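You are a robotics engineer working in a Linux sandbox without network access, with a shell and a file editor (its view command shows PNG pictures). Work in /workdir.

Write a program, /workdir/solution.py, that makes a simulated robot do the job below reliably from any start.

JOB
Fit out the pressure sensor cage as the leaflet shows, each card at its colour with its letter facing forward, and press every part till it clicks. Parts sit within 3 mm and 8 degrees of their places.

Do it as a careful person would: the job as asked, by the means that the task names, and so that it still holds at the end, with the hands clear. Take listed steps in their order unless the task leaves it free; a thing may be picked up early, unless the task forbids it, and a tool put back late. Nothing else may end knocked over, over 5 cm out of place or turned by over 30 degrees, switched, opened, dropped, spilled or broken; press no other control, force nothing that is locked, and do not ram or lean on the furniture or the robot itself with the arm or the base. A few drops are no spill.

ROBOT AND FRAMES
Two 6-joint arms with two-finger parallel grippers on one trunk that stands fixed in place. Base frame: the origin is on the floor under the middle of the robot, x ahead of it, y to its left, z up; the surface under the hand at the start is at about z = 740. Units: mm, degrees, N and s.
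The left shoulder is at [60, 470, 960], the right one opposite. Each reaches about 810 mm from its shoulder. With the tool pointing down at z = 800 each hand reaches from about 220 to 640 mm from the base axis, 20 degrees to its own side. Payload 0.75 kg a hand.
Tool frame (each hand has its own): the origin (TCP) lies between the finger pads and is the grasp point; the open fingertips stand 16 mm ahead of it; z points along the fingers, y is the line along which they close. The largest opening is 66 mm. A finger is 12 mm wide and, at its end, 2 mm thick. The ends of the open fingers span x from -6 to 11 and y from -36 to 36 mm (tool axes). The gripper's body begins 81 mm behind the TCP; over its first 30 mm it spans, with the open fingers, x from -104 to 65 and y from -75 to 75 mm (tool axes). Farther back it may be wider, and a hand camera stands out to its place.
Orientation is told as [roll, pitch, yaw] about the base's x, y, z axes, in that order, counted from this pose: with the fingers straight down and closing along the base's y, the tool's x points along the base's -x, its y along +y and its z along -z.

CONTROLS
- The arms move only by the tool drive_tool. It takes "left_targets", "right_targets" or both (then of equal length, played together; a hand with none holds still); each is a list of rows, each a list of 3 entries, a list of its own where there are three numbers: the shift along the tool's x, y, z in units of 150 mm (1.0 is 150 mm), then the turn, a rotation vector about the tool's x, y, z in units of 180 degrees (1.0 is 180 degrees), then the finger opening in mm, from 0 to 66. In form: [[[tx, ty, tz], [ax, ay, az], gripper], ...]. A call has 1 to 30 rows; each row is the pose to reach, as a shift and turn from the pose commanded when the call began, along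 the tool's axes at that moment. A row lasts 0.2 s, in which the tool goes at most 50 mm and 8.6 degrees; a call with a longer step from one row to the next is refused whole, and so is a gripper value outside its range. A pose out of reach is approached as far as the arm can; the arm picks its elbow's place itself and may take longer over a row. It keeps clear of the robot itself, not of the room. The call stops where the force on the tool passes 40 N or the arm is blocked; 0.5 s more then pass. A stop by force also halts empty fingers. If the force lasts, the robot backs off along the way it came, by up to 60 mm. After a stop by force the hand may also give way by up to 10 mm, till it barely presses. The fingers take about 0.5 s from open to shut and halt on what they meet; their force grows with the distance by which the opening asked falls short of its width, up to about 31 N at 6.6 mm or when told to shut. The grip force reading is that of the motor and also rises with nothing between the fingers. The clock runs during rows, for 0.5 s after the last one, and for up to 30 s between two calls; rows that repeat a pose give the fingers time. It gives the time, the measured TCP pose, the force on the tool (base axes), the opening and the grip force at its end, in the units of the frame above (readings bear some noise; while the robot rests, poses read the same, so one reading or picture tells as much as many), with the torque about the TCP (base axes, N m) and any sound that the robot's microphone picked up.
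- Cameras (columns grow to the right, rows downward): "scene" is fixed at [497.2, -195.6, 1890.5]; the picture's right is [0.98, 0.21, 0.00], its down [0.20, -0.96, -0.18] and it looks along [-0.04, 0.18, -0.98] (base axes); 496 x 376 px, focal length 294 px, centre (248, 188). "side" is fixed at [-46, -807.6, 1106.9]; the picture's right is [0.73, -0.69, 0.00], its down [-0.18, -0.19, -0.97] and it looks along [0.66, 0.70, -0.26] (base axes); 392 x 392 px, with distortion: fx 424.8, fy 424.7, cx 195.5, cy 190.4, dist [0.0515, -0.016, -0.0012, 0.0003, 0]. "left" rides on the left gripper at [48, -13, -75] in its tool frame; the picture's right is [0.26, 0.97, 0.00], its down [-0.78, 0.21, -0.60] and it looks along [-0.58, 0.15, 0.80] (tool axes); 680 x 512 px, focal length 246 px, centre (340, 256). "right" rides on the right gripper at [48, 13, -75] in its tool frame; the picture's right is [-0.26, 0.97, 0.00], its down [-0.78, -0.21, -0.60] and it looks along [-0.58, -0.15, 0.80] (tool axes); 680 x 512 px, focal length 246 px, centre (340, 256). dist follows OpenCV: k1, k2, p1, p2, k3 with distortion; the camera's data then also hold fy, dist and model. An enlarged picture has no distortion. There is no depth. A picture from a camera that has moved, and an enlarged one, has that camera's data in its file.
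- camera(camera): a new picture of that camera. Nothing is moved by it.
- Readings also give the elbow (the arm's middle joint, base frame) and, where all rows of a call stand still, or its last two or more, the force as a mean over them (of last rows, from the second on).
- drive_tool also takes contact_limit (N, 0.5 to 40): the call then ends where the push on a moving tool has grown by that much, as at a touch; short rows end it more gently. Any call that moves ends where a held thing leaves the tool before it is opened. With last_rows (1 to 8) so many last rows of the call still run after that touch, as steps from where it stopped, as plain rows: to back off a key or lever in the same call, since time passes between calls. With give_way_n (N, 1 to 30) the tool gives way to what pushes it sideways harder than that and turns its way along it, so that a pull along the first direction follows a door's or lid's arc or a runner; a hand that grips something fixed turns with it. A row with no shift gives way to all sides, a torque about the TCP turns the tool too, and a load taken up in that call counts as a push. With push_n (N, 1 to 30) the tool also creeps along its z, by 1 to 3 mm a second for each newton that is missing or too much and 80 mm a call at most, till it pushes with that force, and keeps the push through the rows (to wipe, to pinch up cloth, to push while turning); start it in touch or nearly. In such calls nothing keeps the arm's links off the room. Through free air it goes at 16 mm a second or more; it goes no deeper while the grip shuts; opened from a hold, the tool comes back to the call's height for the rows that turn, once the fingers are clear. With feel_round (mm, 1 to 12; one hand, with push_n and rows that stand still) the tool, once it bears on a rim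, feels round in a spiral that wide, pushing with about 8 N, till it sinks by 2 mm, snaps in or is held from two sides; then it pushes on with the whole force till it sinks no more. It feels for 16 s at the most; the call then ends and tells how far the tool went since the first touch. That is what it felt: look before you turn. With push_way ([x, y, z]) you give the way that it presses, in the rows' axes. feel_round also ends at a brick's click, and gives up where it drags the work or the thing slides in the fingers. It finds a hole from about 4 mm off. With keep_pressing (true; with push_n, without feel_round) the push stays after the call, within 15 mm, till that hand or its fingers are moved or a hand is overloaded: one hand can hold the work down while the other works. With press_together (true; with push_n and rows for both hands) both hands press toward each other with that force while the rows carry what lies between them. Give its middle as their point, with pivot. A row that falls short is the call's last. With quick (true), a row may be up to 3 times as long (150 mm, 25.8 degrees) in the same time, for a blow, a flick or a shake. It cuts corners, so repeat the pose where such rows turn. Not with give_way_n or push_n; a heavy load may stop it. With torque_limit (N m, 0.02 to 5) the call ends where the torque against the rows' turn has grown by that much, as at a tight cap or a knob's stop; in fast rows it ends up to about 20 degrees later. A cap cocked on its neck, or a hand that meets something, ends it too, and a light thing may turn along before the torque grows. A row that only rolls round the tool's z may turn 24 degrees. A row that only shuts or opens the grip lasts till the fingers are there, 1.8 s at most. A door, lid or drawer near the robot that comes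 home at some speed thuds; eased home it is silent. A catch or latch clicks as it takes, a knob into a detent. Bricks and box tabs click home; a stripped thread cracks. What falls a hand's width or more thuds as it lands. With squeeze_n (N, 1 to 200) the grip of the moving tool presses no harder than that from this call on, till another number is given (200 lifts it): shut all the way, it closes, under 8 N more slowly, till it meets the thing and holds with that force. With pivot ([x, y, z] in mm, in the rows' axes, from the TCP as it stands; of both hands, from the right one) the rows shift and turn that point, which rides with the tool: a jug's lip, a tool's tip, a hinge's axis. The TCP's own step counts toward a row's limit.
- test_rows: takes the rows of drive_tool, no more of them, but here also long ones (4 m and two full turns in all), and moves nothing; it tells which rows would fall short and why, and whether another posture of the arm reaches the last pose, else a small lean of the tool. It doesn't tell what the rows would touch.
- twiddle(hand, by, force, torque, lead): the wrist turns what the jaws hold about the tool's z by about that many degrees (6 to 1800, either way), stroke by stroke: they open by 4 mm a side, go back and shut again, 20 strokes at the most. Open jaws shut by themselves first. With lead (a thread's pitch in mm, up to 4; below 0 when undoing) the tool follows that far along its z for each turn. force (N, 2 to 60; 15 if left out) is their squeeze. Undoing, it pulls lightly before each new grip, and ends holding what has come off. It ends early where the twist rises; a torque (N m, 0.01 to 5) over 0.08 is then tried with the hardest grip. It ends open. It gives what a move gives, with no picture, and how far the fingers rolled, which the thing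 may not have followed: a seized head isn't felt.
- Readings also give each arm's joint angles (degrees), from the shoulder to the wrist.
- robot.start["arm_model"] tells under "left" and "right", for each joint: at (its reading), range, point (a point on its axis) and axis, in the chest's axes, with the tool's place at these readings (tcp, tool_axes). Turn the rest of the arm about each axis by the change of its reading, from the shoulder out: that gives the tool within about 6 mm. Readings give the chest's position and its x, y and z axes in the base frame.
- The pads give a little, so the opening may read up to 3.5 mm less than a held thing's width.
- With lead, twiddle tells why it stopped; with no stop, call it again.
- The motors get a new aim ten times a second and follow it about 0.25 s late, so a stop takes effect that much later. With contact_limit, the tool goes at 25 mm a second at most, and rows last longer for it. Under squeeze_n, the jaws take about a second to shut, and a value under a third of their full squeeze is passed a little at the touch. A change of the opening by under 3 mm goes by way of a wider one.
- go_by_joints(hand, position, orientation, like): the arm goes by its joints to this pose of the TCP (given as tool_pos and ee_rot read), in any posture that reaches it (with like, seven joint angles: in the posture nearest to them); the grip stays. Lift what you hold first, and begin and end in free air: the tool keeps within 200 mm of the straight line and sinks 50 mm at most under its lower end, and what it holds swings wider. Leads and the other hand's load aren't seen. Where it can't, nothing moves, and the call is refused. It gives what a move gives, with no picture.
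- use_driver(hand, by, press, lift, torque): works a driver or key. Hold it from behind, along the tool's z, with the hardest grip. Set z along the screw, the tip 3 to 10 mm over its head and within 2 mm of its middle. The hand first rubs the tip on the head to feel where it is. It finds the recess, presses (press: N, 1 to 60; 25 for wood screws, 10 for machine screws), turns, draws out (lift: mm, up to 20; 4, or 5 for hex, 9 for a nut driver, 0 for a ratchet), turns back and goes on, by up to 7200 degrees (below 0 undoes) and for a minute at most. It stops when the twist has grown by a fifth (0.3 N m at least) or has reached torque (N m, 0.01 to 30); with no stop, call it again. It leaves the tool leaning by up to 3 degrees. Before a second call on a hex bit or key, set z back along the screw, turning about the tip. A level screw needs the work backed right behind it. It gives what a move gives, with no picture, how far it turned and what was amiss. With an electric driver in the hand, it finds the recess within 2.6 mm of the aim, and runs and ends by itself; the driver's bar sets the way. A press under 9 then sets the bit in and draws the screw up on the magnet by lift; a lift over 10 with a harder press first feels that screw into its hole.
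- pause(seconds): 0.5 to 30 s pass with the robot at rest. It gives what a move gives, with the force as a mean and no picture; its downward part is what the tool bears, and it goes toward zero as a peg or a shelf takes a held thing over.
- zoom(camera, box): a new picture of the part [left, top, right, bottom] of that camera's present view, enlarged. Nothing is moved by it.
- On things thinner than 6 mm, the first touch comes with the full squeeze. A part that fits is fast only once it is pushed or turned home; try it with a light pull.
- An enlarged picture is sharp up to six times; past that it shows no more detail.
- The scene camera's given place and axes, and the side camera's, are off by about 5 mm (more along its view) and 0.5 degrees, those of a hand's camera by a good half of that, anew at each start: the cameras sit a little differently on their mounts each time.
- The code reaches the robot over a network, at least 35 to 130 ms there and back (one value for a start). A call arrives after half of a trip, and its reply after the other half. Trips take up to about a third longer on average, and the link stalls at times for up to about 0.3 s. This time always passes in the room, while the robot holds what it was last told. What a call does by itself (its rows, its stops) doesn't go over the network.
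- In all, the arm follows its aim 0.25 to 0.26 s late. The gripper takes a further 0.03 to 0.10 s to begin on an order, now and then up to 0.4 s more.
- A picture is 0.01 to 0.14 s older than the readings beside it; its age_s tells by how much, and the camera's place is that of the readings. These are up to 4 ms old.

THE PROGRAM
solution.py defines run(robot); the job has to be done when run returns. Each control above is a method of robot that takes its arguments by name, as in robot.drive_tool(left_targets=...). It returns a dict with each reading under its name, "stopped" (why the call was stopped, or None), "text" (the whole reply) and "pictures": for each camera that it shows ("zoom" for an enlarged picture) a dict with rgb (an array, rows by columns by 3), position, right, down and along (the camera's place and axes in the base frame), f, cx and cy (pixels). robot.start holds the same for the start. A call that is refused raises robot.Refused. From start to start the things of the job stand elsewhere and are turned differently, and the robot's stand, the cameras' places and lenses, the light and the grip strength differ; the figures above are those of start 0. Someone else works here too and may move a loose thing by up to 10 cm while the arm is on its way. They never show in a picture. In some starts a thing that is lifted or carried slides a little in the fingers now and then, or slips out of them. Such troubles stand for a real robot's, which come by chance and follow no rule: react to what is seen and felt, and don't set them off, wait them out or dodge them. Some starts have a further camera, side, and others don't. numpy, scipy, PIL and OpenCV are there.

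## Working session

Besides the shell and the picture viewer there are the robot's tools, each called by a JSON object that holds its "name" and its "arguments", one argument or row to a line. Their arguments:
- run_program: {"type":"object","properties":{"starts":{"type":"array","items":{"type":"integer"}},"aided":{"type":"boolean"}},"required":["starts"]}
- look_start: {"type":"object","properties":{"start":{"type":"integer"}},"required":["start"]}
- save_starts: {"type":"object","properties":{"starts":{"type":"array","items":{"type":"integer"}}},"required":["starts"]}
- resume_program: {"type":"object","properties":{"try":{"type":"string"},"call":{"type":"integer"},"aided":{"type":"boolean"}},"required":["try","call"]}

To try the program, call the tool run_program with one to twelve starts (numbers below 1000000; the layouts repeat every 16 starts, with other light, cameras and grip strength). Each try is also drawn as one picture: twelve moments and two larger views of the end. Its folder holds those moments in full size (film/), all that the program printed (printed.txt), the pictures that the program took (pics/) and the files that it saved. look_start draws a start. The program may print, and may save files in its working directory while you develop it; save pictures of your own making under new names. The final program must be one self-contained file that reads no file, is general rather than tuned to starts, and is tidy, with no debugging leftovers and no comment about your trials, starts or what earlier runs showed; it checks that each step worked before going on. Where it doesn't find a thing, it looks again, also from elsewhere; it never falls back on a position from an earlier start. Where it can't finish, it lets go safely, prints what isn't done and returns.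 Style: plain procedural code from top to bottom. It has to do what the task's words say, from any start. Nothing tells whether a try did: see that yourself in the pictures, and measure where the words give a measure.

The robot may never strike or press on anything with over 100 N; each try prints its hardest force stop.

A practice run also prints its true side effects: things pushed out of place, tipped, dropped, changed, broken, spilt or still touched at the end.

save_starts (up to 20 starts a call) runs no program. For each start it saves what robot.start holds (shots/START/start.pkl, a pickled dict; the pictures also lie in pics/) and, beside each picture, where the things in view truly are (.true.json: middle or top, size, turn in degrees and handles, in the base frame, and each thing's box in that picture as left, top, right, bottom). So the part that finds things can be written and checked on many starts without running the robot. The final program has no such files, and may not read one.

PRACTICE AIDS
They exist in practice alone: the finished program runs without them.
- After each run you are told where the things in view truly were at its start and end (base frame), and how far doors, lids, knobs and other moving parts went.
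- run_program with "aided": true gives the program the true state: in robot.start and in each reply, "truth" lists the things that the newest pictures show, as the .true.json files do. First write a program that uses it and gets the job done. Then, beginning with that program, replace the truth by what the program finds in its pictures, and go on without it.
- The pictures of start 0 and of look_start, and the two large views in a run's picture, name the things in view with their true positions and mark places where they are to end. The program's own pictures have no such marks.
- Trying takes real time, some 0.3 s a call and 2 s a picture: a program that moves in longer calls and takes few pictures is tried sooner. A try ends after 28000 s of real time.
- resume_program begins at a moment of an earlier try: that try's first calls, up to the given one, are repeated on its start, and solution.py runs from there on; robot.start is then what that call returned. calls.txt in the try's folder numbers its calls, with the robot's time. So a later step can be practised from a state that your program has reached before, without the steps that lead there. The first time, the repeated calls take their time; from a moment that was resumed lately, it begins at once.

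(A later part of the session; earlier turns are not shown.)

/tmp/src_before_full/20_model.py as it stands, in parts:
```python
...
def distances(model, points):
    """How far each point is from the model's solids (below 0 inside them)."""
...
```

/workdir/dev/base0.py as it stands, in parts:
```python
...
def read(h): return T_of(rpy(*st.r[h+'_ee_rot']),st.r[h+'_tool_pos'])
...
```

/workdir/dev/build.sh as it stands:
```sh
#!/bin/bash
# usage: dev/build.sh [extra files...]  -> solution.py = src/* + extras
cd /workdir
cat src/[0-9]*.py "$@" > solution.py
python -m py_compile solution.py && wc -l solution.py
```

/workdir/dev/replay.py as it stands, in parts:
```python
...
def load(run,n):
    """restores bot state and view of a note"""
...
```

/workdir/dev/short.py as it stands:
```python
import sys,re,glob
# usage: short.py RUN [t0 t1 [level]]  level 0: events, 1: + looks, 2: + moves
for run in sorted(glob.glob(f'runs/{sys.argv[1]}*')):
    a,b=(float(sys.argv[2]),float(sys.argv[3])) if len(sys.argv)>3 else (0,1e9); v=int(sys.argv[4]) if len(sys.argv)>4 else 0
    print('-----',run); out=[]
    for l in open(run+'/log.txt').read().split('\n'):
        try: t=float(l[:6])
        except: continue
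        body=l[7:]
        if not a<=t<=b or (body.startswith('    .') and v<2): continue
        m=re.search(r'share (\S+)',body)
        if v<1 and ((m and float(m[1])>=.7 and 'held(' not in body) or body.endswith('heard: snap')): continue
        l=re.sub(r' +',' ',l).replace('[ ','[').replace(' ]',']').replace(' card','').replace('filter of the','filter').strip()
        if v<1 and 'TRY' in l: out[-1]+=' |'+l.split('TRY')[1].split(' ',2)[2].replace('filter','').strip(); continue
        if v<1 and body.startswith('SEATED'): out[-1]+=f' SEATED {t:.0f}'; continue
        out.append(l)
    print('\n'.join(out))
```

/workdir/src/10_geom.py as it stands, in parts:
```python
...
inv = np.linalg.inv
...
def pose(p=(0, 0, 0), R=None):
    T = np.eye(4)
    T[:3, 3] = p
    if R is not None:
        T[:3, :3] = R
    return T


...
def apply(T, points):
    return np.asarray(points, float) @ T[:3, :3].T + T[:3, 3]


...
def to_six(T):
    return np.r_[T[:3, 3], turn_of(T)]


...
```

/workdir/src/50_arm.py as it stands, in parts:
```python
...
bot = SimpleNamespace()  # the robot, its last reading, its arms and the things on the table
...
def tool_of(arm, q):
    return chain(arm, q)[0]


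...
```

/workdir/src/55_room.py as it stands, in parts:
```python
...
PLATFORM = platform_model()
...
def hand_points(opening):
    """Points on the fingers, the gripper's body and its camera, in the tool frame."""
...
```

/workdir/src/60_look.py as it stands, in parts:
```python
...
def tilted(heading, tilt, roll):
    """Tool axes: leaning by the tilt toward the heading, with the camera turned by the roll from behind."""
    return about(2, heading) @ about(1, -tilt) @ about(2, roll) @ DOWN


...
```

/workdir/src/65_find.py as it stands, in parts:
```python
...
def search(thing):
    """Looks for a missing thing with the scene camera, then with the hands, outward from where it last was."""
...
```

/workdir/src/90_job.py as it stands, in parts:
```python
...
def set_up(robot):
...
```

```bash
cd /workdir && cat src/85_fit.py src/88_cage.py src/90_job.py
```

```text
# ---------------------------------------------------------------- fitting a part


def line_up(arm, spin):
    """Brings the held part over its seat, looking at it and at the cage on the way down; gives the seat's pose."""
    part, cage = arm.held, bot.cage
    top = max(corners_of(thing)[:, 2].max() for thing in bot.things if thing is cage or thing.seated)
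    high = top + 16 > (cage.pose @ part.seat)[2, 3] + part.depth + 22
    for _ in range(5):
        seat = cage.pose @ part.seat @ spin
        planned = seat @ inv(arm.hold)
        travel(arm, within_reach(arm, pose(Z * (top + 16 - seat[2, 3] if high else part.depth + 14)) @ planned))
        view = hand_view(arm, np.vstack([corners_of(cage), apply(tool_pose(arm) @ arm.hold, part.model["corners"])]), 14)
        if not look_at_held(arm, view if high else None):
            raise Trouble(f"the {part.name} is not seen between the fingers")
        seen = look_at(arm, cage, view=view)
        locate(cage)
        make_way_for(arm)
        seat = suited(arm, cage.pose @ part.seat @ spin, planned, RELEASE - 3)
        spin = inv(cage.pose @ part.seat) @ seat
        steady = seen and norm((seat @ inv(arm.hold) - planned)[:3, 3]) < 8
        if steady and not high:
            return seat
        high = not steady
    raise Trouble(f"the {part.name} does not come to rest over its seat")


def rub(arm, foot):
    """Slides the foot round on the rim under the light push that it has; the arm gives more across than along itself."""
    q, along = read_joints(arm), unit((tool_pose(arm)[:3, 3] - arm.shoulder) * (1, 1, 0))
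    J = jacobian(arm, q, apply(tool_of(arm, q), foot))
    shifts = [size * (3 * np.cos(a) * along + 6 * np.sin(a) * np.cross(Z, along))
              for size, a in zip(np.r_[np.linspace(0.5, 1, 11), 0], np.arange(12) * np.pi / 3)]
    drive(arm, [arm.aim + np.linalg.lstsq(J, np.r_[shift, 0, 0, 0], rcond=1e-3)[0] for shift in shifts], free=False)


def enter(arm, rim, reach):
    """Dips the held part into its seat; rim is the tool's pose at the first touch. Tells whether it went in."""
    foot = arm.hold[:3, 3]
    arc = arc_of(arm, foot) / arc_of(arm, foot)[2]
    move(arm, pose(3.5 * arc) @ rim, speed=60, rest=0)
    for _ in range(5):
        miss, twist = miss_of(arm, rim, foot), turn_of(tool_pose(arm) @ inv(rim))
        if norm(miss - miss[2] * arc) + abs(np.radians(twist[2])) * reach < 0.8 and 1.8 < miss[2] < 6.5:
            break
        nudge(arm, pose(3.5 * arc) @ rim, foot)
    rubbed = False
    for depth in (5.5, 5, 6, 6, 6):
        sank, height = dip(arm, foot, depth), miss_of(arm, rim, foot)[2]
        stalled = sank < 0.7 and height < 2.5
        if height < -2.8 or (stalled and rubbed):
            break
        if stalled:
            rub(arm, foot)
            rubbed = True
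    return miss_of(arm, rim, foot)[2] < -2.8


def press_home(arm, home):
    """Eases the part down to its latch, then gives it firm pushes, as it latches deepest at speed."""
    foot = arm.hold[:3, 3]
    if miss_of(arm, home, foot)[2] > 9:
        move(arm, pose(miss_of(arm, home, foot) * (0.5, 0.5, 0) + 5.5 * Z) @ home, speed=40, free=False)
    for force in (7, 11):
        if miss_of(arm, home, foot)[2] > 9.5 and not clicked(arm):
            push(arm, foot, -force * Z)
    for more in (0, 4):
        if miss_of(arm, home, foot)[2] < 9.5 and not clicked(arm):
            push(arm, foot, -(arm.held.force + more) * Z)


def stands_in_seat(part, T):
    seen = inv(bot.cage.pose @ part.seat) @ T
    return norm(seen[:2, 3]) < 3 and seen[2, 3] < min(9, part.depth - 3) and angle_between(seen[:3, 2], Z) < 8


def lift_out(arm, home):
    foot = arm.hold[:3, 3]
    push(arm, foot, 0 * Z)
    for more in (8, 16, 26):
        if miss_of(arm, home, foot)[2] < arm.held.depth + 3:
            move(arm, pose((arm.held.depth + more) * Z) @ home, speed=50, free=False)


def thumb(part, force):
    """Presses on the top of a part in its seat with the shut fingertips, which leaves it free to settle."""
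    axis = np.outer(np.arange(0, 80, 0.2), Z)
    top = axis[distances(part.model, axis) < 0][-1]
    holds = np.array([pose(top + 3 * Z, tilted(heading, tilt, 0)) @ pose(-TIPS)
                      for heading in range(0, 360, 30) for tilt in range(0, 45, 10)])
    locate(bot.cage)
    place = bot.cage.pose @ part.seat
    costs = [options_at(arm, (holds, [3] * len(holds), None), place, [0], 0, [part])[0] for arm in bot.arms]
    side, k = np.unravel_index(np.argmin(costs), np.shape(costs))
    if np.isfinite(costs[side][k]):
        arm = bot.arms[side]
        approach(arm, part, holds[k], 3)
        above = tool_pose(arm)
        push(arm, TIPS, -force * Z)
        push(arm, TIPS, 0 * Z)
        back_off(arm, above)
    return True


def finish_seat(arm):
    """Lets go of the part in its seat; where it has not clicked, presses it with the fingertips."""
    part = arm.held
    leave_in_seat(arm)
    part.seated = clicked(arm) or (look_at(arm, part, 8) and stands_in_seat(part, part.pose))
    for more in (0, 4, 8):
        if part.seated and not clicked(arm):
            persist(thumb, part, part.force + more, tries=1)
    part.seated = clicked(arm)


def fit_in(arm, place):
    """Puts the held part into its seat, feeling for it in a widening spiral, and presses it home."""
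    part, next_look = arm.held, 0
    reach = 0 if len(part.turns) > 2 else part.model["bounds"][1, :2].max()
    for k in range(16):
        if k >= next_look:
            place, next_look = line_up(arm, pose(R=(inv(bot.cage.pose @ part.seat) @ place)[:3, :3])), k + 4
        size = 0.6 * np.sqrt(max(k - 1, 0))
        twist = np.degrees(0.6 * size * np.sin(1.7 * k) / reach) if reach else 0
        home = place @ flat_pose(size * np.cos(2.4 * k), size * np.sin(2.4 * k), 0, twist) @ inv(arm.hold)
        entered = enter(arm, pose(part.depth * place[:3, 2]) @ home, reach)
        if entered:
            press_home(arm, home)
        if clicked(arm) or (entered and look_at_held(arm) and look_at(arm, bot.cage)
                            and stands_in_seat(part, tool_pose(arm) @ arm.hold)):
            return finish_seat(arm)
        if entered or miss_of(arm, home, arm.hold[:3, 3])[2] > part.depth + 2.5 or k == 15:
            lift_out(arm, home)
            next_look = 0
    raise Trouble(f"the {part.name} does not go in")


def secure():
    """Mends a latch that has let go: presses the lock bar, the weakest, then fits it anew, then presses the others."""
    bar = bot.bar
    if bar.seated and loose():
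        persist(thumb, bar, bar.force, tries=2)
    if bar.seated and loose():
        bar.seated, bar.sure = False, bar.pose is not None
        persist(advance, bar)
    for part in fitted()[::-1]:
        if part is not bar and loose():
            persist(thumb, part, part.force, tries=2)
    bot.doubt, bot.pops = bot.doubt or loose(), bot.clicks - len(fitted())


def move_aside(part, barred):
    """Takes a loose part to a place that is not barred; tells whether there was a way."""
    step = plan_step(part, bot.work @ part.seat, barred)
    if step is not None:
        stage(step.arm, take(part, step))
    return step is not None


def make_room(part):
    """Takes away the nearest loose part that may keep the fingers from this one."""
    def near(other, T):
        return distances(part.model, apply(inv(part.pose) @ T, other.model["corners"])).min()

    others = [other for other in bot.parts if other is not part and not other.seated and other.pose is not None]
    for other in sorted(others, key=lambda other: near(other, other.pose)):
        if near(other, other.pose) < 60:
            locate(other)
            if part.pose is None or move_aside(other, lambda other, T: near(other, T) < 90):
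                return
    put(part, None)
    raise Trouble(f"there is no way to take the {part.name}")


def advance(part):
    """Makes one move toward the part's seat; tells whether the part is seated."""
    if part.seated:
        return True
    locate(bot.cage)
    locate(part)
    step = plan_step(part, bot.cage.pose @ part.seat)
    if step is None:
        make_room(part)
    elif step.final:
        fit_in(step.arm, take(part, step))
    else:
        stage(step.arm, take(part, step))
    return part.seated


# ---------------------------------------------------------------- moving the cage
# Where it stands, the hands reach the cage only at a slant, so it is drawn near for the work and pushed back after it.


def in_the_way(part, T):
    """Whether the part at T lies on the cage's way to the work place."""
    ends = [apply(bot.cage.pose, list(product((-80, 0), (-165, 165), [0]))),
            apply(bot.work, list(product((-90, 75), (-185, 185), [0])))]
    way = cv2.convexHull(np.vstack(ends)[:, :2].astype(np.float32))
    return any(cv2.pointPolygonTest(way, point, False) >= 0 for point in footprint(part, T)[::5, :2].tolist())


def clear_the_way():
    """Takes one part off the cage's way; tells whether the way was clear."""
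    for part in bot.parts:
        if part.pose is not None and in_the_way(part, part.pose):
            locate(part)
            if in_the_way(part, part.pose) and move_aside(part, in_the_way):
                return False
    return True


def haul(arm, T):
    """Slides the cage with the hand till the tool is at the pose, making up for what the joints give."""
    way, left, stalls = -unit(miss_of(arm, T, TIPS) * (1, 1, 0)), np.inf, 0
    push(arm, TIPS, 8 * way)
    for stride in [12, 12] + [30] * 20:
        q, miss = read_joints(arm), miss_of(arm, T, TIPS)
        before, left = left, -miss @ way
        stalls += before - left < 3
        if left < 8 or stalls > 3 or loose():
            break
        ahead = tool_of(arm, between(arm, q, joints_for(arm, T), min(1, stride / left)))
        step = joints_of(arm, pose(Z * (np.clip(miss[2], -3, 3) - miss[2])) @ ahead) - q
        if not drive(arm, list(np.linspace(arm.aim, arm.aim + step, 4)[1:]), free=False):
            break
    push(arm, TIPS, 0 * Z)


def near_enough(T, limit):
    return norm((bot.cage.pose - T)[:2, 3]) < limit and abs(wrap(yaw_of(bot.cage.pose) - yaw_of(T))) < 20


def draw_cage_near():
    """Draws the cage to the work place by one of its dividers; tells whether it is there."""
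    cage = bot.cage
    locate(cage)
    if near_enough(bot.work, 30):
        return True
    if not clear_the_way():
        return False
    holds = holds_on(cage.model, [((x, y, 28), Y, 13.5, 0.3 * abs(y)) for y in (20.5, -12.5) for x in (-12, 5)])
    costs = [holds[2] + options_at(arm, holds, cage.pose, [0], SPARE, [])[0]
             + options_at(arm, holds, bot.work, [0], SPARE, bot.things)[0] for arm in bot.arms]
    side, k = np.unravel_index(np.argmin(costs), np.shape(costs))
    if not np.isfinite(costs[side][k]):
        put(cage, None)
        raise Trouble("there is no way to take hold of the cage")
    arm, bot.home = bot.arms[side], level(cage.pose) if bot.home is None else bot.home
    grip(arm, cage, holds[0][k], 13.5)
    hold = inv(cage.pose) @ tool_pose(arm)
    haul(arm, bot.work @ hold)
    put(cage, level(tool_pose(arm) @ inv(hold)), sure=False)
    let_go(arm, RELEASE)
    return look_at(arm, cage, 25) and near_enough(bot.work, 30)


def push_cage_back():
    """Pushes the cage back with the open fingertips on its front wall; tells whether it is where it stood."""
    cage = bot.cage
    secure()
    locate(cage)
    if near_enough(bot.home, 35):
        return True
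    way = (bot.home - cage.pose)[:2, 3]
    goal = flat_pose(*bot.home[:2, 3], TABLE, np.clip(np.degrees(np.arctan2(way[1], way[0])), -12, 12))
    holds = [pose((-42, 0, 21), tilted(0, tilt, 0)) @ pose(-TIPS) for tilt in range(20, 55, 5)]
    holds = np.array(holds), np.full(len(holds), 60), None
    arm = min(bot.arms, key=lambda arm: norm(goal[:3, 3] - arm.shoulder))
    first, last = options_at(arm, holds, cage.pose, [0], 0, [])[0], options_at(arm, holds, goal, [0], 0, bot.things)[0]
    if not np.isfinite(first.min() + last.min()):
        raise Trouble("there is no way to push the cage")
    approach(arm, cage, holds[0][first.argmin()], 60)
    haul(arm, goal @ holds[0][last.argmin()])
    put(cage, flat_pose(*apply(tool_pose(arm), TIPS)[:2], TABLE, yaw_of(goal)) @ pose(38 * X), sure=False)
    move(arm, pose(-12 * X) @ tool_pose(arm), speed=60)
    back_off(arm)
    return look_at(arm, cage, 25) and near_enough(bot.home, 35)


# ---------------------------------------------------------------- the job


def set_up(robot):
    bot.robot, bot.reading = robot, robot.start
    bot.arms = [new_arm(name, robot.start) for name in ("left", "right")]
    bot.cage, bot.parts = new_thing("cage", cage_model(), "grey"), new_parts()
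    bot.boards = [new_thing("parts board", board_model(side), "board", side=side) for side in (1, -1)]
    bot.things, bot.bar = [bot.cage] + bot.boards + bot.parts, bot.parts[len(SLOT_Y)]
    bot.clicks, bot.pops, bot.doubt, bot.vain_looks, bot.failed_grips = 0, 0, False, [], []
    bot.leaflet = bot.home = bot.work = None


def learn_arm(arm, board):
    """Finds how the hand's camera is mounted and how the arm errs; tells whether that worked."""
    if bot.cage.pose is None:
        search(bot.cage)
    if bot.cage.pose is None:
        raise Trouble("the cage is not to be found")
    make_way_for(arm)
    if arm.mount is MOUNT[arm.name] and not measure_mount(arm, bot.robot.start["pictures"][arm.name]):
        measure_mount(arm, ask("camera", camera=arm.name)["pictures"][arm.name])
    if calibrate(arm, board):
        return True
    put(bot.cage, None)
    put(board, None)
    return False


def choose_work_place():
    survey()
    locate(bot.cage)
    bot.work = flat_pose(325, np.clip(0.7 * bot.cage.pose[1, 3], -45, 45), TABLE)
    return True


def free_hands():
    for arm in bot.arms:
        free_hand(arm)
    make_way_for(None)
    return True


def persist(step, *arguments, tries=12):
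    """Repeats the step till it tells that it is done, freeing the hands after any trouble."""
    for _ in range(tries):
        try:
            for arm in bot.arms:
                free_hand(arm)
            if step(*arguments):
                return True
        except Trouble as trouble:
            print(f"Trouble: {trouble}.")
    return False


def run(robot):
    set_up(robot)
    ready = (all(persist(learn_arm, arm, board, tries=4) for arm, board in zip(bot.arms, bot.boards))
             and persist(choose_work_place, tries=3) and persist(draw_cage_near, tries=20))
    for part in bot.parts:
        ready = ready and persist(advance, part)
        secure()
    back = bot.home is None or persist(push_cage_back, tries=5)
    secure()
    persist(free_hands, tries=3)
    undone = [f"the {part.name} is not fitted" for part in bot.parts if not part.seated]
    if bot.doubt:
        undone.append("a fitted part was heard to come loose")
    if not back:
        undone.append("the cage is not back where it stood")
    print("Not done: " + "; ".join(undone) + "." if undone else "All parts are fitted and have clicked.")
```

```bash
cd /workdir && cat dev/logs.py | head -90; cat dev/ev.sh; cat dev/replay.py; ls runs | tail -12
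```

```text
import pickle,time,os,traceback
np.set_printoptions(precision=2,suppress=True,linewidth=200)
def plog(*a): print(f"{bot.reading['time_s']:6.1f}",*a,file=open('log.txt','a'))
DEV=SimpleNamespace(view=None,fit=None,rim=None,n=0,real=time.time())
_ask=ask
def ask(control,**kw):
    r=_ask(control,**kw)
    extra=[l for l in r['text'].split('\n') if l.startswith(('heard','stopped')) or 'out of reach' in l]
    if extra: plog('  !',control,*[e[:110] for e in extra])
    return r
_drive=drive
def drive(arm,aims,free=True,**kw):
    try: return _drive(arm,aims,free,**kw)
    finally:
        q=read_joints(arm); more=''
        if DEV.rim is not None and arm.held is not None:
            m=miss_of(arm,DEV.rim,arm.hold[:3,3]); r=unit((DEV.rim[:3,3]-arm.shoulder)*(1,1,0))
            more=f'miss {np.array([m@r,m@np.cross(Z,r),m[2],turn_of(tool_pose(arm)@inv(DEV.rim))[2]])}'
        import sys
        f=sys._getframe(1); names=[]
        while f and len(names)<2: names.append(f.f_code.co_name); f=f.f_back
        plog('    .',arm.name[0],'/'.join(names),len(aims),tool_pose(arm)[:3,3].round(1),'F',sensed(arm,'wrist_force'),'w',gap_of(arm),more)
def note(*a):
    try: _note(*a)
    except Exception as e: plog('LOGERR',repr(e))
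def _note(kind,thing,T,share,was):
    view=DEV.view; d=np.r_[T[:3,3]-was[:3,3],turn_of(T@inv(was))]
    pickle.dump(dict(kind=kind,name=thing.name,rgb=view['rgb'].astype(np.uint8),f=view['f'],c=view['c'],cam=view['pose'],T=T,was=was,t=bot.reading['time_s'],
        covers=[(None,P) for m,P in view['covers']],things={t.name:t.pose for t in bot.things}),open(f'note{DEV.n:03d}.pkl','wb'))
    plog(f'#{DEV.n}',kind,thing.name,f'share {share:.2f} moved',d.round(1),'at',T[:3,3].round(1),'up',T[2,2].round(2)); DEV.n+=1
_hand_view=hand_view
def hand_view(*a): DEV.view=_hand_view(*a); return DEV.view
_fit_pose=fit_pose
def fit_pose(*a,**k): r=_fit_pose(*a,**k); DEV.shares.append(r.share); DEV.fits.append(r); return r
DEV.fits=[]
DEV.shares=[]
_look_at=look_at
def look_at(arm,thing,span=12,view=None):
    was=thing.pose; DEV.fits=[]; ok=_look_at(arm,thing,span,view); DEV.view=view or DEV.view; fit=likeliest(DEV.fits)
    note('look' if len(DEV.fits)==1 else f'look({DEV.fits[0].share:.2f})',thing,fit.pose,fit.share,was); return ok
_look_at_held=look_at_held
def look_at_held(arm,view=None):
    was=tool_pose(arm)@arm.hold; DEV.shares=[]; ok=_look_at_held(arm,view); DEV.view=view or DEV.view
    note('held' if len(DEV.shares)==1 else f'held({DEV.shares[0]:.2f})',arm.held,tool_pose(arm)@arm.hold,max(DEV.shares),was); return ok
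_recognise=recognise
def recognise(view,thing,spot,span):
    r=_recognise(view,thing,spot,span)
    if __import__('sys')._getframe(1).f_code.co_name=='inspect': note('inspect',thing,r.pose,r.share,r.pose if thing.pose is None else thing.pose)
    elif r.share>.45: plog('    . find',thing.name,f'{r.share:.2f}',r.pose[:3,3].round(),round(r.pose[2,2],1))
    DEV.fits=[]
    return r
_recognise_fallen=recognise_fallen
def recognise_fallen(view,thing,spot,span):
    r=_recognise_fallen(view,thing,spot,span); DEV.view=view; note('fallen',thing,r.pose,r.share,r.pose if thing.pose is None else thing.pose); DEV.fits=[]; return r
_inspect=inspect
def inspect(thing,spot):
    _inspect(thing,spot); plog('  INSPECTED',thing.name,None if thing.pose is None else (middle_of(thing).round(),thing.pose[2,:3].round(2)))
_find_things=find_things
def find_things(view):
    gone=[t for t in bot.things if t.pose is None]; _find_things(view); DEV.n+=1
    pickle.dump(dict(view={**view,'rgb':view['rgb'].astype(np.uint8),'covers':[(None,P) for m,P in view['covers']]},gone=[t.name for t in gone],things=[(t.name,t.pose,t.seated) for t in bot.things],
        reading={k:v for k,v in bot.reading.items() if k!='pictures'}),open(f'find{DEV.n-1:03d}.pkl','wb'))
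    plog(f'#{DEV.n-1} FIND','hand' if view['covers'] else 'scene',*[f'{t.name[:6]}:{None if t.pose is None else middle_of(t).round().astype(int)}' for t in gone])
_add_sight=add_sight
def add_sight(arm,thing,T,information):
    note('sight',thing,T,DEV.fits[-1].share,thing.pose)
    r=_add_sight(arm,thing,T,information); plog('    . sight',arm.name,thing.name,np.round(r,1)); DEV.misfit=r
    pickle.dump(dict(sights=arm.sights,shoulder=arm.shoulder,links=arm.links,mount=arm.mount,error=arm.error),open(f'sights_{arm.name}.pkl','wb')); return r
_calibrate=calibrate
def calibrate(arm,board): r=_calibrate(arm,board); plog('calib',arm.name,r,len(arm.sights),round(DEV.misfit,1),arm.error[:6]); return r
_plan_step=plan_step
def plan_step(part,goal,barred=None):
    t=time.time(); s=_plan_step(part,goal,barred)
    plog('==',part.name,'None' if s is None else f'{s.arm.name} cost {s.cost:.0f} final {s.final} w {s.width} tilts {angle_between(s.start[:3,2],-Z):.0f} {angle_between(s.end[:3,2],-Z):.0f} to {s.end[:2,3].round()}',f'({time.time()-t:.0f}s, real {time.time()-DEV.real:.0f})'); return s
_enter=enter
def enter(arm,rim,reach):
    DEV.rim=rim; DEV.rub=''; r=_enter(arm,rim,reach); m=miss_of(arm,rim,arm.hold[:3,3]); d=unit((rim[:3,3]-arm.shoulder)*(1,1,0))
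    plog('  TRY',arm.held.name[:6],'IN' if r else '--',DEV.rub,np.array([m@d,m@np.cross(Z,d),m[2]]).round(1)); return r
_rub=rub
def rub(*a): DEV.rub='rub'; return _rub(*a)
_finish_seat=finish_seat
def finish_seat(arm): part=arm.held; DEV.rim=None; _finish_seat(arm); plog('SEATED' if part.seated else 'NOT SEATED',part.name)
_thumb=thumb
def thumb(part,f): n=bot.clicks; _thumb(part,f); plog('THUMB',part.name,f,bot.clicks-n); return True
_lift_out=lift_out
def lift_out(*a): plog('  LIFT OUT'); _lift_out(*a)
_Trouble=Trouble
class Trouble(_Trouble):
    def __init__(s,m): DEV.rim=None; plog('TROUBLE',m); super().__init__(m)
#!/bin/bash
# usage: ev.sh RUN [t0 t1]  compact event list
cd /workdir
python dev/short.py "$@" | sed -E 's/ \([0-9]+s, real [0-9]+\)//; s/ cost ([0-9]+) final (T|F)[a-z]+/ c\1\2/; s/(\|[a-z]* ?(IN|--)( rub)?) \[[^]]*\]/\1/g; s/\|[a-z]+ (IN|--)/|\1/g; s/moved \[[^]]*\] //; s/  +/ /g' | cut -c1-200
exec(open('dev/lib.py').read())
def load(run,n):
    """restores bot state and view of a note"""
    run=glob.glob(f'runs/{run}*')[0]; s=int(run.split('start')[1])%16
    set_up(SimpleNamespace(start=pickle.load(open(f'shots/{s}/start.pkl','rb'))))
    d=pickle.load(open(f'{run}/note{n:03d}.pkl','rb'))
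    for t in bot.things: t.pose=d['things'].get(t.name)
    b=[t for t in bot.boards]
    truth=json.load(open(f'shots/{s}/pics/000_scene.true.json'))['things']
    for t in truth:
        if t['name']=='parts board': bot.boards[int(t['centre'][1]<0)].pose=flat_pose(*t['centre'][:2],TABLE,t['yaw']+90)
    thing=[t for t in bot.things if t.name==d['name']][0]
    view=dict(rgb=d['rgb'].astype(np.float32),f=d['f'],c=d['c'],pose=d['cam'],covers=[(finger_model(d.get('gap',66)),P) for _,P in d['covers'][:1]])
    return d,thing,view
026_start51
026_start54
027_start49
027_start52
027_start53
027_start55
027_start67
027_start70
028_start56
028_start58
028_start59
028_start60
```

```bash
cd /workdir && python dev/short.py runs/028_start56 1195 1235 2 | cut -c1-260 | head -60; grep -h -o "row [0-9]* [^.]*robot's body[^.]*" runs/02*/log.txt | sort | uniq -c | head
```

```text
      9 row 1 (row 1: the arm would meet the robot's body; 
      2 row 1 (row 1: the arm would meet the robot's body; s
      1 row 2 (row 2: the arm would meet the robot's body; 
      1 row 2 (row 2: the arm would meet the robot's body; s
      1 row 2 (row 2: the arm would meet the robot's body; s heard: snap
```

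```bash
cd /workdir && awk '$1>=1120 && $1<=1222' runs/028_start56/log.txt | cut -c1-250 | grep -v "nudge" | tail -42; grep -n "robot's body" runs/02*/log.txt | cut -c1-120
```

```text
1157.5 DROP filter of the red card 0.37 [365. -73. 841.]
1157.5   ! drive_tool heard: thud
1158.4     . r set_opening/line_up 2 [364.5 -69.1 864. ] F [ 1.5  0.1 -1.4] w 35.3 
1160.0 TROUBLE the filter of the red card slipped
1160.0     . r set_opening/line_up 4 [364.4 -67.4 865.1] F [ 2.   2.6 -0.6] w 0.2 
1161.2     . r set_opening/free_hand 2 [364.9 -67.6 865.4] F [ 1.4  0.4 -1.4] w 12.1 
1164.4     . r move/travel 13 [ 219.6 -516.1  976.7] F [ 0.3  0.9 -0.2] w 12.1 
1164.4 TRUTH filter of the red card [([533.0, -362.0, 765.0], 0), ([654.0, -428.0, 757.0], 0), ([553.0, -437.0, 757.0], 0), ([433.0, -124.0, 751.0], 90)]
1164.4     . find filter of the red card 0.78 [ 452. -133.  751.] -0.0
1164.4     . find filter of the red card 0.56 [ 893. -205.  751.] -0.0
1164.4     . find filter of the red card 0.71 [217. 554. 751.] 0.0
1164.4     . find filter of the red card 0.64 [ 852. -168.  750.] 0.0
1164.4     . find filter of the red card 0.50 [757. 181. 751.] -0.0
1164.4 #136 FIND scene filter:[ 437 -126  750]
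1170.8     . r move/travel 13 [ 422.  -151.9  893.9] F [-2.6 -1.8 -0.9] w 66.0 
1170.8 #137 inspect filter of the red card share 0.74 moved [-0.   1.2  1.   0.1  0.3  0. ] at [ 452.  -132.2  751.5] up -0.0
1175.8     . r move/travel 20 [ 411.5 -124.3  891.9] F [-2.3 -2.7 -0.7] w 66.0 
1175.8 #138 inspect filter of the red card share 0.84 moved [ 0.1  1.3  0.8  0.3  0.6 -0.2] at [ 452.1 -132.2  751.3] up 0.0
1175.8   INSPECTED filter of the red card (array([ 437., -125.,  751.]), array([-1., -0.,  0.]))
1175.8 == filter of the red card right cost 32 final True w 21 tilts 25 65 to [338. 130.] (4s, real 1473)
1182.8     . r move/travel 6 [ 420.3 -113.2  808.4] F [ 0.2  0.5 -0.4] w 33.0 
1182.8 #139 look filter of the red card share 0.88 moved [ 0.3 -0.3  0.   0.   0.1  0.2] at [ 452.4 -132.5  751.3] up 0.01
1184.1     . r move/approach 3 [ 428.4 -122.7  775.7] F [-1.7 -2.4  1.9] w 33.0 
1187.4     . r move/approach 3 [ 436.2 -124.   767.7] F [-1.4 -1.3  2. ] w 33.0 
1191.2     . r set_opening/grip 4 [ 435.2 -123.5  765.1] F [-0.5 -1.7  0.2] w 19.6 
1192.3     . r move/take 3 [ 434.2 -124.6  785.8] F [ 0.   0.5 -1.9] w 19.6 
1205.7     . r move/travel 33 [338.1 130.  861.5] F [-0.5  1.5  0.7] w 19.6 
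1205.7 #140 held filter of the red card share 0.97 moved [-0.5 -0.2 -0.   0.1 -0.1  0. ] at [350.6 133.6 842. ] up 1.0
1205.7 #141 look cage share 0.92 moved [ 1.3 -0.1  0.7  0.1 -0.1  0.1] at [336.4  62.7 740.6] up 1.0
1206.8     . r move/enter 1 [339.4 129.8 848.7] F [-1.7 -3.9  2.3] w 19.6 miss [-0.69  0.14  0.89  0.19]
1209.0     . r dip/enter 1 [339.7 130.1 844.9] F [ 0.  -4.5  1.3] w 19.6 miss [-0.21  0.06 -2.92 -0.14]
1209.0   TRY filter IN  [-0.2  0.1 -2.9]
1209.0   ! drive_tool heard: snap
1210.1     . r push/press_home 2 [340.3 130.3 840.9] F [-0.7 -2.5 17.1] w 19.6 miss [ 0.06 -0.42 -6.98 -0.14]
1211.0     . r push/leave_in_seat 2 [339.9 131.8 840.7] F [-3.5 -8.4  6. ] w 19.6 
1212.1     . r set_opening/let_go 2 [338.9 130.9 832.1] F [-1.1 -4.6  2.5] w 34.5 
1212.1   ! drive_tool right hand out of reach, approached as far as the arm can: row 1 (row 1: the arm would meet the robot's body; 
1212.9     . r move/back_off 4 [336.4 129.  829.6] F [ 1.9  4.9 -1.1] w 34.5 
1212.9 SEATED filter of the red card
1212.9   ! drive_tool heard: pop stopped in row 5 (right hand): the force on the tool passed its limit at 40 N (the readings are from after the
1214.3 TROUBLE the right hand was stopped on its way
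1214.3     . r move/travel 19 [335.7 121.  832.1] F [ 1.  -1.7 -2.3] w 64.8 
runs/024_start32/log.txt:551: 788.0   ! drive_tool right hand out of reach, approached as far as the arm can: row 1 (row
runs/024_start32/log.txt:553: 788.9   ! drive_tool right hand out of reach, approached as far as the arm can: row 1 (row
runs/024_start32/log.txt:555: 789.6   ! drive_tool right hand out of reach, approached as far as the arm can: row 1 (row
runs/024_start32/log.txt:557: 790.4   ! drive_tool right hand out of reach, approached as far as the arm can: row 1 (row
runs/024_start32/log.txt:559: 791.1   ! drive_tool right hand out of reach, approached as far as the arm can: row 1 (row
runs/024_start32/log.txt:562: 791.9   ! drive_tool right hand out of reach, approached as far as the arm can: row 1 (row
runs/024_start32/log.txt:566: 793.2   ! drive_tool right hand out of reach, approached as far as the arm can: row 1 (row
runs/026_start54/log.txt:125: 159.4   ! drive_tool right hand out of reach, approached as far as the arm can: row 2 (row
runs/026_start54/log.txt:129: 162.6   ! drive_tool right hand out of reach, approached as far as the arm can: row 1 (row
runs/028_start56/log.txt:306: 446.1   ! drive_tool left hand out of reach, approached as far as the arm can: row 2 (row 
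runs/028_start56/log.txt:308: 447.0   ! drive_tool left hand out of reach, approached as far as the arm can: row 1 (row 
runs/028_start56/log.txt:311: 448.9   ! drive_tool left hand out of reach, approached as far as the arm can: row 1 (row 
runs/028_start56/log.txt:903:1212.1   ! drive_tool right hand out of reach, approached as far as the arm can: row 1 (row
runs/028_start56/log.txt:1121:1559.6   ! drive_tool left hand out of reach, approached as far as the arm can: row 2 (row
```

```bash
cd /workdir && sed -n 120,131p runs/026_start54/log.txt | cut -c1-200; echo; sed -n 296,314p runs/028_start56/log.txt | cut -c1-200; echo; sed -n 1116,1124p runs/028_start56/log.txt | cut -c1-200; ls runs/028_start56 | grep -v pkl; ls runs/028_start56/film; cat dev/exp8.py | head -50
```

```text
 154.7     . r haul/draw_cage_near 3 [497.9 -67.5 777.2] F [12.7  4.3  0.4] w 13.9 
 155.8     . r haul/draw_cage_near 3 [462.9 -65.8 777.1] F [12.4  1.7 -0.3] w 13.9 
 157.1     . r haul/draw_cage_near 3 [431.1 -65.6 776.9] F [12.3  2.5  0.3] w 13.8 
 158.3     . r haul/draw_cage_near 3 [398.5 -63.7 776.8] F [12.8 -0.2  0.7] w 13.9 
 159.4     . r haul/draw_cage_near 3 [364.6 -58.7 776.3] F [10.  -2.2  2.5] w 13.9 
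 159.4   ! drive_tool right hand out of reach, approached as far as the arm can: row 2 (row 2: the arm would meet the robot's body; 
 160.4     . r haul/draw_cage_near 3 [348.3 -56.7 776.1] F [14.6 -0.6  0.1] w 13.9 
 161.4     . r push/haul 2 [343.7 -56.  775.9] F [12.  -2.3  1. ] w 13.8 
 162.6     . r set_opening/let_go 2 [340.7 -52.5 778.3] F [11.2 -0.3  1.6] w 21.4 
 162.6   ! drive_tool right hand out of reach, approached as far as the arm can: row 1 (row 1: the arm would meet the robot's body; 
 163.3     . r move/back_off 4 [340.6 -52.5 778.3] F [12.   0.1  1.2] w 21.4 
 163.3 #25 look(0.39) cage share 0.76 moved [10.3 -0.1  0.4  0.2 -0.  -0.5] at [354.2 -43.8 740.4] up 1.0

 439.9 #50 held green card share 0.95 moved [ 0.1  0.2 -0.   0.1 -0.1  0. ] at [347.8  40.5 789.7] up 1.0
 439.9 #51 look cage share 0.90 moved [-0.4  0.3  0.1  0.6 -0.4 -0. ] at [339.9  36.9 739.3] up 1.0
 441.2     . l move/enter 2 [345.   41.4 844.4] F [-0.8  0.8  1.2] w 17.1 miss [0.48 1.87 3.42 0.17]
 442.0     . l nudge/enter 1 [343.7  41.2 843.8] F [-0.6  3.  -0.7] w 17.1 miss [-0.22  0.77  2.83  0.19]
 442.7     . l nudge/enter 1 [343.5  40.7 844. ] F [-0.5  1.7 -1.2] w 17.1 miss [0.19 0.13 3.   0.07]
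 443.5     . l nudge/enter 1 [343.4  40.3 844.1] F [-0.3  0.5 -0.9] w 17.1 miss [ 0.46 -0.17  3.1   0.07]
 444.2     . l dip/enter 1 [343.5  40.  839.3] F [0.  0.6 1. ] w 17.1 miss [ 0.45 -0.09 -1.72 -0.31]
 445.0     . l dip/enter 1 [343.9  40.1 835.8] F [-0.3 -0.4  2.3] w 17.1 miss [ 0.33  0.58 -5.22 -0.55]
 445.0   TRY green  IN  [ 0.3  0.6 -5.2]
 446.1     . l move/press_home 3 [343.8  40.6 828.6] F [-3.9  1.7  5.1] w 17.1 miss [  0.47   0.69 -12.35  -0.43]
 446.1   ! drive_tool left hand out of reach, approached as far as the arm can: row 2 (row 2: the arm would meet the robot's body; s heard: snap
 447.0     . l push/press_home 2 [343.3  41.2 821.3] F [ 5.2 -6.7 16.3] w 17.1 miss [ -0.8    0.48 -19.74  -0.82]
 447.0   ! drive_tool left hand out of reach, approached as far as the arm can: row 1 (row 1: the arm would meet the robot's body; s
 447.8     . l push/leave_in_seat 2 [343.3  41.3 821.3] F [ 6.3 -6.9 15.4] w 17.1 
 448.9     . l set_opening/let_go 2 [335.4  44.9 809.4] F [ 2.8 -6.6  8.5] w 24.6 
 448.9   ! drive_tool left hand out of reach, approached as far as the arm can: row 1 (row 1: the arm would meet the robot's body; s
 449.6     . l move/back_off 4 [335.1  45.  809.2] F [  6.1 -10.3   6.3] w 24.7 
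 449.6 SEATED green card
 457.0     . l move/travel 17 [550.3 404.5 916.8] F [-4.1  0.  -0.1] w 66.1 

1556.6   TRY filter IN rub [-0.1  2.6 -6.6]
1556.6   ! drive_tool heard: snap
1557.5     . l push/press_home 2 [341.1  52.4 840.6] F [ 1.5 -3.6 13.1] w 19.8 miss [ 0.46  2.51 -9.22 -1.17]
1558.5     . l push/leave_in_seat 2 [341.1  52.3 840.7] F [-0.6  0.6  4.4] w 19.8 
1559.6     . l set_opening/let_go 2 [340.5  51.5 839.6] F [-0.4  0.9  0.9] w 30.4 
1559.6   ! drive_tool left hand out of reach, approached as far as the arm can: row 2 (row 2: the arm would meet the robot's body; s
1560.5     . l move/back_off 4 [326.7  43.6 849.7] F [-0.7 -0.4 -1.7] w 30.4 
1560.5 SEATED filter of the green card
1568.0     . l move/travel 17 [ 253.2  524.7 1022.1] F [ 0.7  0.6 -0.2] w 30.4 
calls.txt
film
film.png
log.txt
pics
printed.txt
solution.py
00_0s.png
01_1617s.png
02_1880s.png
03_2076s.png
04_2162s.png
05_2248s.png
06_2311s.png
07_2354s.png
08_2398s.png
09_2463s.png
10_2507s.png
11_2582s.png

# experiment: parts are dropped on purpose on the way to their seats, to test the recovery
DROP=SimpleNamespace(rng=None,done=set())
_line_up=line_up
def line_up(arm,spin):
    part=arm.held
    if DROP.rng is None: DROP.rng=np.random.RandomState(int(abs(bot.robot.start['left_tool_pos'][0]*10+bot.robot.start['right_tool_pos'][2]*100))%100000)
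    if part.name not in DROP.done:
        DROP.done.add(part.name)
        if DROP.rng.rand()<.6:
            top=max(corners_of(t)[:,2].max() for t in bot.things if t is bot.cage or t.seated)
            seat=bot.cage.pose@part.seat@spin; goal=pose(Z*(top+16-seat[2,3]))@seat@inv(arm.hold); now=tool_pose(arm)
            f=DROP.rng.uniform(.15,.95); p=now[:3,3]+f*(goal[:3,3]-now[:3,3]); p[2]=max(p[2],goal[2,3])
            travel(arm,within_reach(arm,pose(p,tool_of(arm,(1-f)*joints_for(arm,now)+f*joints_for(arm,goal))[:3,:3])))
            plog('DROP',part.name,round(f,2),(tool_pose(arm)@arm.hold)[:3,3].round())
            set_opening(arm,arm.width+14); DROP.watch=part; set_opening(arm,0,rows=4)
    return _line_up(arm,spin)
_run=run
def run(robot):
    _run(robot)
_advance=advance
def advance(part):
    if part.name=='terminal block' and 'refit' not in DROP.done:
        DROP.done.add('refit'); plog('REFIT BAR'); bot.bar.seated=False; bot.bar.sure=True; persist(_advance,bot.bar)
    return _advance(part)

_scene_view=scene_view
def scene_view():
    r=ask('camera',camera='scene'); tr=r.get('truth')
    tr=tr.get('things',tr) if isinstance(tr,dict) else tr
    try:
        for p in bot.parts:
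            if p.pose is None and not p.seated and bot.work is not None:
                key=p.name.split()[0].replace('filter','line')
                plog('TRUTH',p.name,[(np.round(t['centre']).tolist(),t.get('tilt')) for t in tr if t['name'].startswith(key) and abs(t['centre'][2]-837)>1.5])
    except Exception as e: plog('LOGERR',repr(e),str(tr)[:300])
    return _scene_view()
```

View /workdir/start0/pics/000_scene.png

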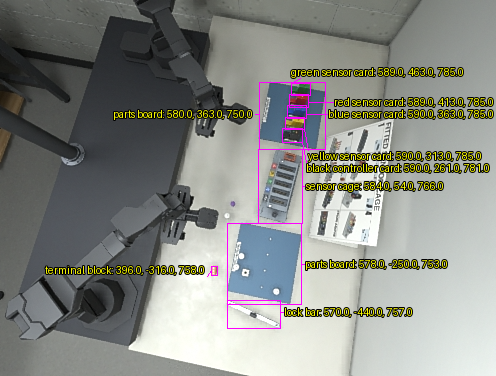

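```bash
cd /workdir && cat > dev/exp9.py <<'EOF'

def run(robot):
    set_up(robot)
    out=[]
    for arm in bot.arms[1:]:
        start=inv(tool_of(arm,arm.aim))
        for y in (-330,-50,130):
          for tilt in (0,25,45,65):
            for roll in (0,90,180,-90):
              for z in (770,830):
                xs=np.arange(420,120,-10.)
                h=np.degrees(np.arctan2(y+470,270))
                for head in ((0,h) if tilt else (h,)):
                    R=tilted(head,tilt,roll)
                    Ts=[pose((x,y,z),R) for x in xs]
                    steps=[to_six(start@T) for T in Ts]
                    rows=[[list(d[:3]/150),list(d[3:]/180),66.] for d in steps]
                    try: t=robot.test_rows(right_targets=rows)['text']
                    except robot.Refused as e: t='REF '+str(e)
                    out.append((y,tilt,roll,z,head,t))
    pickle.dump(out,open('body.pkl','wb'))
EOF
dev/build.sh dev/logs.py dev/exp9.py; echo built
```

```text
2035 solution.py
built
```

{"name": "run_program", "arguments": {
  "starts": [0]
}}

```text
start 0: the program ran to its end; ended at 19 s after 168 calls; force stops 0; side effects: none; picture: runs/029_start0/film.png
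truly, at the start (base frame, mm): sensor cage middle [584.0, 54.0, 766.0], turned -94.0 degrees; red sensor card middle [589.0, 413.0, 785.0], turned -90.0 degrees; yellow sensor card middle [590.0, 313.0, 785.0], turned -90.0 degrees; green sensor card middle [589.0, 463.0, 785.0], turned -90.0 degrees; blue sensor card middle [590.0, 363.0, 785.0], turned -90.0 degrees; black controller card middle [590.0, 261.0, 781.0], turned -90.0 degrees; lock bar middle [570.0, -440.0, 757.0], turned -12.0 degrees; line filter middle [401.0, -106.0, 757.0], turned 124.0 degrees; line filter middle [637.0, -343.0, 765.0], turned 154.0 degrees; line filter middle [475.0, -286.0, 765.0], turned -78.0 degrees; line filter middle [486.0, -244.0, 765.0], turned -40.0 degrees; terminal block middle [396.0, -316.0, 758.0], turned -170.0 degrees; fuse carrier middle [414.0, -57.0, 757.0], turned -111.0 degrees; parts board middle [578.0, -250.0, 753.0], turned -90.0 degrees; parts board middle [580.0, 363.0, 750.0], turned -90.0 degrees
truly, at the end (base frame, mm): sensor cage middle [584.0, 54.0, 766.0], turned -94.0 degrees; red sensor card middle [589.0, 413.0, 785.0], turned -90.0 degrees; yellow sensor card middle [590.0, 313.0, 785.0], turned -90.0 degrees; green sensor card middle [589.0, 463.0, 785.0], turned -90.0 degrees; blue sensor card middle [590.0, 363.0, 785.0], turned -90.0 degrees; black controller card middle [590.0, 261.0, 781.0], turned -90.0 degrees; lock bar middle [570.0, -440.0, 757.0], turned -12.0 degrees; line filter middle [401.0, -106.0, 757.0], turned 124.0 degrees; line filter middle [637.0, -343.0, 765.0], turned 154.0 degrees; line filter middle [475.0, -286.0, 765.0], turned -78.0 degrees; line filter middle [486.0, -244.0, 765.0], turned -40.0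 degrees; terminal block middle [396.0, -316.0, 758.0], turned -170.0 degrees; fuse carrier middle [414.0, -57.0, 757.0], turned -111.0 degrees; parts board middle [578.0, -250.0, 753.0], turned -90.0 degrees; parts board middle [580.0, 363.0, 750.0], turned -90.0 degrees
```

```bash
cd /workdir && python - <<'EOF'
import pickle
o=pickle.load(open('runs/029_start0/body.pkl','rb'))
print(len(o))
for k in (0,20,60,100): print(o[k][:5], o[k][5][:700],'\n')
EOF
```

```text
168
(-330, 0, 0, 770, np.float64(27.407575437818405)) right hand would fall short: row 21, 22, 23, 24, 25, 26, 27, 28, 29, 30 (row 21: the arm would meet the robot's body; short by 6.0 mm and 0.0 degrees; no clear posture reaches the last pose from here) 

(-330, 25, -90, 770, 0) right hand would fall short: row 3, 4, 5, 6, 7, 8, 9, 10, 11, 12, 13, 14, 15, 16, 17, 18, 19, 20, 21, 22, 23, 24, 25, 26, 27, 28, 29, 30 (row 3: joint 6 at its end (1 is at the shoulder); short by 11.0 mm and 1.0 degrees; no clear posture reaches the last pose from here) 

(-50, 0, 180, 770, np.float64(57.264773727892404)) right hand would fall short: row 8, 9, 10, 11, 12, 13, 14, 15, 16, 17, 18, 19, 20, 21, 22, 23, 24, 25, 26, 27, 28, 29, 30 (row 8: joint 6 at its end (1 is at the shoulder); short by 12.0 mm and 1.0 degrees; no clear posture reaches the last pose from here) 

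(-50, 65, 90, 770, 0) right hand would fall short: row 7, 8, 9, 10, 11, 12, 13, 14, 15, 16, 17, 18, 19, 20, 21, 22, 23, 24, 25, 26, 27, 28, 29, 30 (row 7: the arm would meet the robot's body; short by 5.0 mm and 0.0 degrees; no clear posture reaches the last pose from here) 
```

```bash
cd /workdir && cat > dev/bodyfit.py <<'EOF'
exec(open('dev/lib.py').read())
import re
set_up(SimpleNamespace(start=pickle.load(open('shots/0/start.pkl','rb'))))
arm=bot.arms[1]
o=pickle.load(open('runs/029_start0/body.pkl','rb'))
for y,tilt,roll,z,head,t in o:
    m=re.search(r"\(row (\d+): ([^;]*); short by ([\d.]+) mm",t)
    if not m or 'body' not in m[2]: continue
    k=int(m[1]); x=420-10*(k-1)+float(m[3])
    T=pose((x,y,z),tilted(head,tilt,roll)); P=apply(T,hand_points(66))
    d=distances(PLATFORM,P); w=T[:3,3]-200*T[:3,2]
    print(y,tilt,roll,z,round(head),'row',k,'x',x,'gap',d.min().round(1),'at',hand_points(66)[d.argmin()].round(),'wrist',w.round(), [round(float(distances(PLATFORM,apply(T,[(0,0,-b)]))[0])) for b in (0,50,100,150,200)])
EOF
python dev/bodyfit.py | cut -c1-150 | awk 'NR%2==0' | head -60
```

```text
-330 0 0 830 27 row 23 x 205.0 gap -4.3 at [13. 43. -2.] wrist [ 205. -330. 1030.] [27, 50, 96, 145, 194]
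-330 0 90 830 27 row 22 x 216.0 gap -4.4 at [-9. 43. -2.] wrist [ 216. -330. 1030.] [38, 57, 100, 147, 196]
-330 0 -90 830 27 row 22 x 218.0 gap -4.1 at [ 13. -43.  -2.] wrist [ 218. -330. 1030.] [40, 58, 100, 148, 196]
-330 25 0 830 0 row 25 x 191.0 gap -4.3 at [ 15. -34. -11.] wrist [ 106. -330. 1011.] [13, 37, 83, 128, 173]
-330 25 90 770 0 row 15 x 284.0 gap 0.9 at [ -30.   75. -111.] wrist [ 199. -330.  951.] [106, 85, 68, 80, 115]
-330 25 90 830 27 row 20 x 236.0 gap -4.1 at [-18.  54. -27.] wrist [ 161. -369. 1011.] [58, 54, 85, 128, 173]
-330 25 180 770 27 row 12 x 318.0 gap -6.0 at [-104.  -45. -111.] wrist [ 243. -369.  951.] [140, 121, 105, 108, 131]
-330 25 -90 830 27 row 20 x 236.0 gap -4.2 at [ 18. -54. -27.] wrist [ 161. -369. 1011.] [58, 54, 85, 128, 173]
-330 45 0 830 27 row 22 x 217.0 gap -8.0 at [ 66. -32. -66.] wrist [  91. -395.  971.] [39, 28, 63, 98, 133]
-330 45 90 830 0 row 16 x 282.0 gap -3.8 at [-30.  75. -81.] wrist [ 141. -330.  971.] [104, 74, 71, 98, 133]
-330 45 180 830 0 row 10 x 337.0 gap 7.0 at [-104.  -45. -111.] wrist [ 196. -330.  971.] [159, 127, 108, 111, 135]
-330 65 90 830 0 row 14 x 295.0 gap -15.3 at [ -30.   75. -111.] wrist [ 114. -330.  915.] [117, 73, 43, 55, 77]
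-330 65 180 830 0 row 11 x 331.0 gap 8.4 at [-104.  -45. -111.] wrist [ 150. -330.  915.] [153, 108, 71, 58, 77]
-50 0 0 830 57 row 22 x 215.0 gap -6.0 at [13. 43. -2.] wrist [ 215.  -50. 1030.] [37, 56, 99, 147, 196]
-50 0 90 830 57 row 24 x 202.0 gap -6.0 at [-9. 43. -2.] wrist [ 202.  -50. 1030.] [24, 48, 95, 144, 193]
-50 0 -90 830 57 row 23 x 206.0 gap -6.0 at [ 13. -43.  -2.] wrist [ 206.  -50. 1030.] [28, 50, 96, 145, 194]
-50 25 0 770 57 row 19 x 250.0 gap -22.1 at [ 65.  56. -81.] wrist [ 204. -121.  951.] [72, 61, 54, 78, 116]
-50 25 0 830 57 row 22 x 218.0 gap -6.8 at [14. 46. -8.] wrist [ 172. -121. 1011.] [40, 47, 84, 128, 173]
-50 25 90 770 57 row 19 x 251.0 gap -13.6 at [-104.   45.  -81.] wrist [ 205. -121.  951.] [73, 62, 55, 78, 117]
-50 25 90 830 57 row 22 x 217.0 gap -6.4 at [-18.  54. -27.] wrist [ 171. -121. 1011.] [39, 46, 84, 128, 173]
-50 25 180 830 0 row 26 x 183.0 gap -6.3 at [-10. -34.  -5.] wrist [  98.  -50. 1011.] [5, 37, 83, 128, 173]
-50 25 -90 830 57 row 22 x 218.0 gap -6.4 at [ 18. -54. -27.] wrist [ 172. -121. 1011.] [40, 47, 84, 128, 173]
-50 45 0 830 0 row 25 x 192.0 gap -8.0 at [ 66. -32. -66.] wrist [ 51. -50. 971.] [14, 27, 63, 98, 133]
-50 45 90 830 0 row 18 x 257.0 gap -7.3 at [-24.  61. -62.] wrist [116. -50. 971.] [79, 52, 63, 98, 133]
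-50 45 180 830 0 row 11 x 327.0 gap -3.0 at [-104.  -45. -111.] wrist [186. -50. 971.] [149, 117, 100, 107, 134]
-50 65 0 830 0 row 16 x 281.0 gap -20.0 at [  65.  -75. -111.] wrist [100. -50. 915.] [103, 59, 36, 55, 77]
-50 65 90 830 0 row 14 x 295.0 gap -15.3 at [ -30.   75. -111.] wrist [114. -50. 915.] [117, 73, 43, 55, 77]
-50 65 180 830 0 row 11 x 331.0 gap 8.4 at [-104.  -45. -111.] wrist [150. -50. 915.] [153, 108, 71, 58, 77]
130 45 0 830 66 row 22 x 219.0 gap -9.4 at [ 15.  47. -11.] wrist [161.   1. 971.] [41, 38, 64, 98, 133]
130 45 90 830 66 row 21 x 230.0 gap -5.9 at [-24.  61. -62.] wrist [172.   1. 971.] [52, 46, 67, 98, 133]
130 45 -90 830 66 row 21 x 231.0 gap -6.5 at [ 26. -61. -62.] wrist [173.   1. 971.] [53, 47, 67, 99, 133]
```

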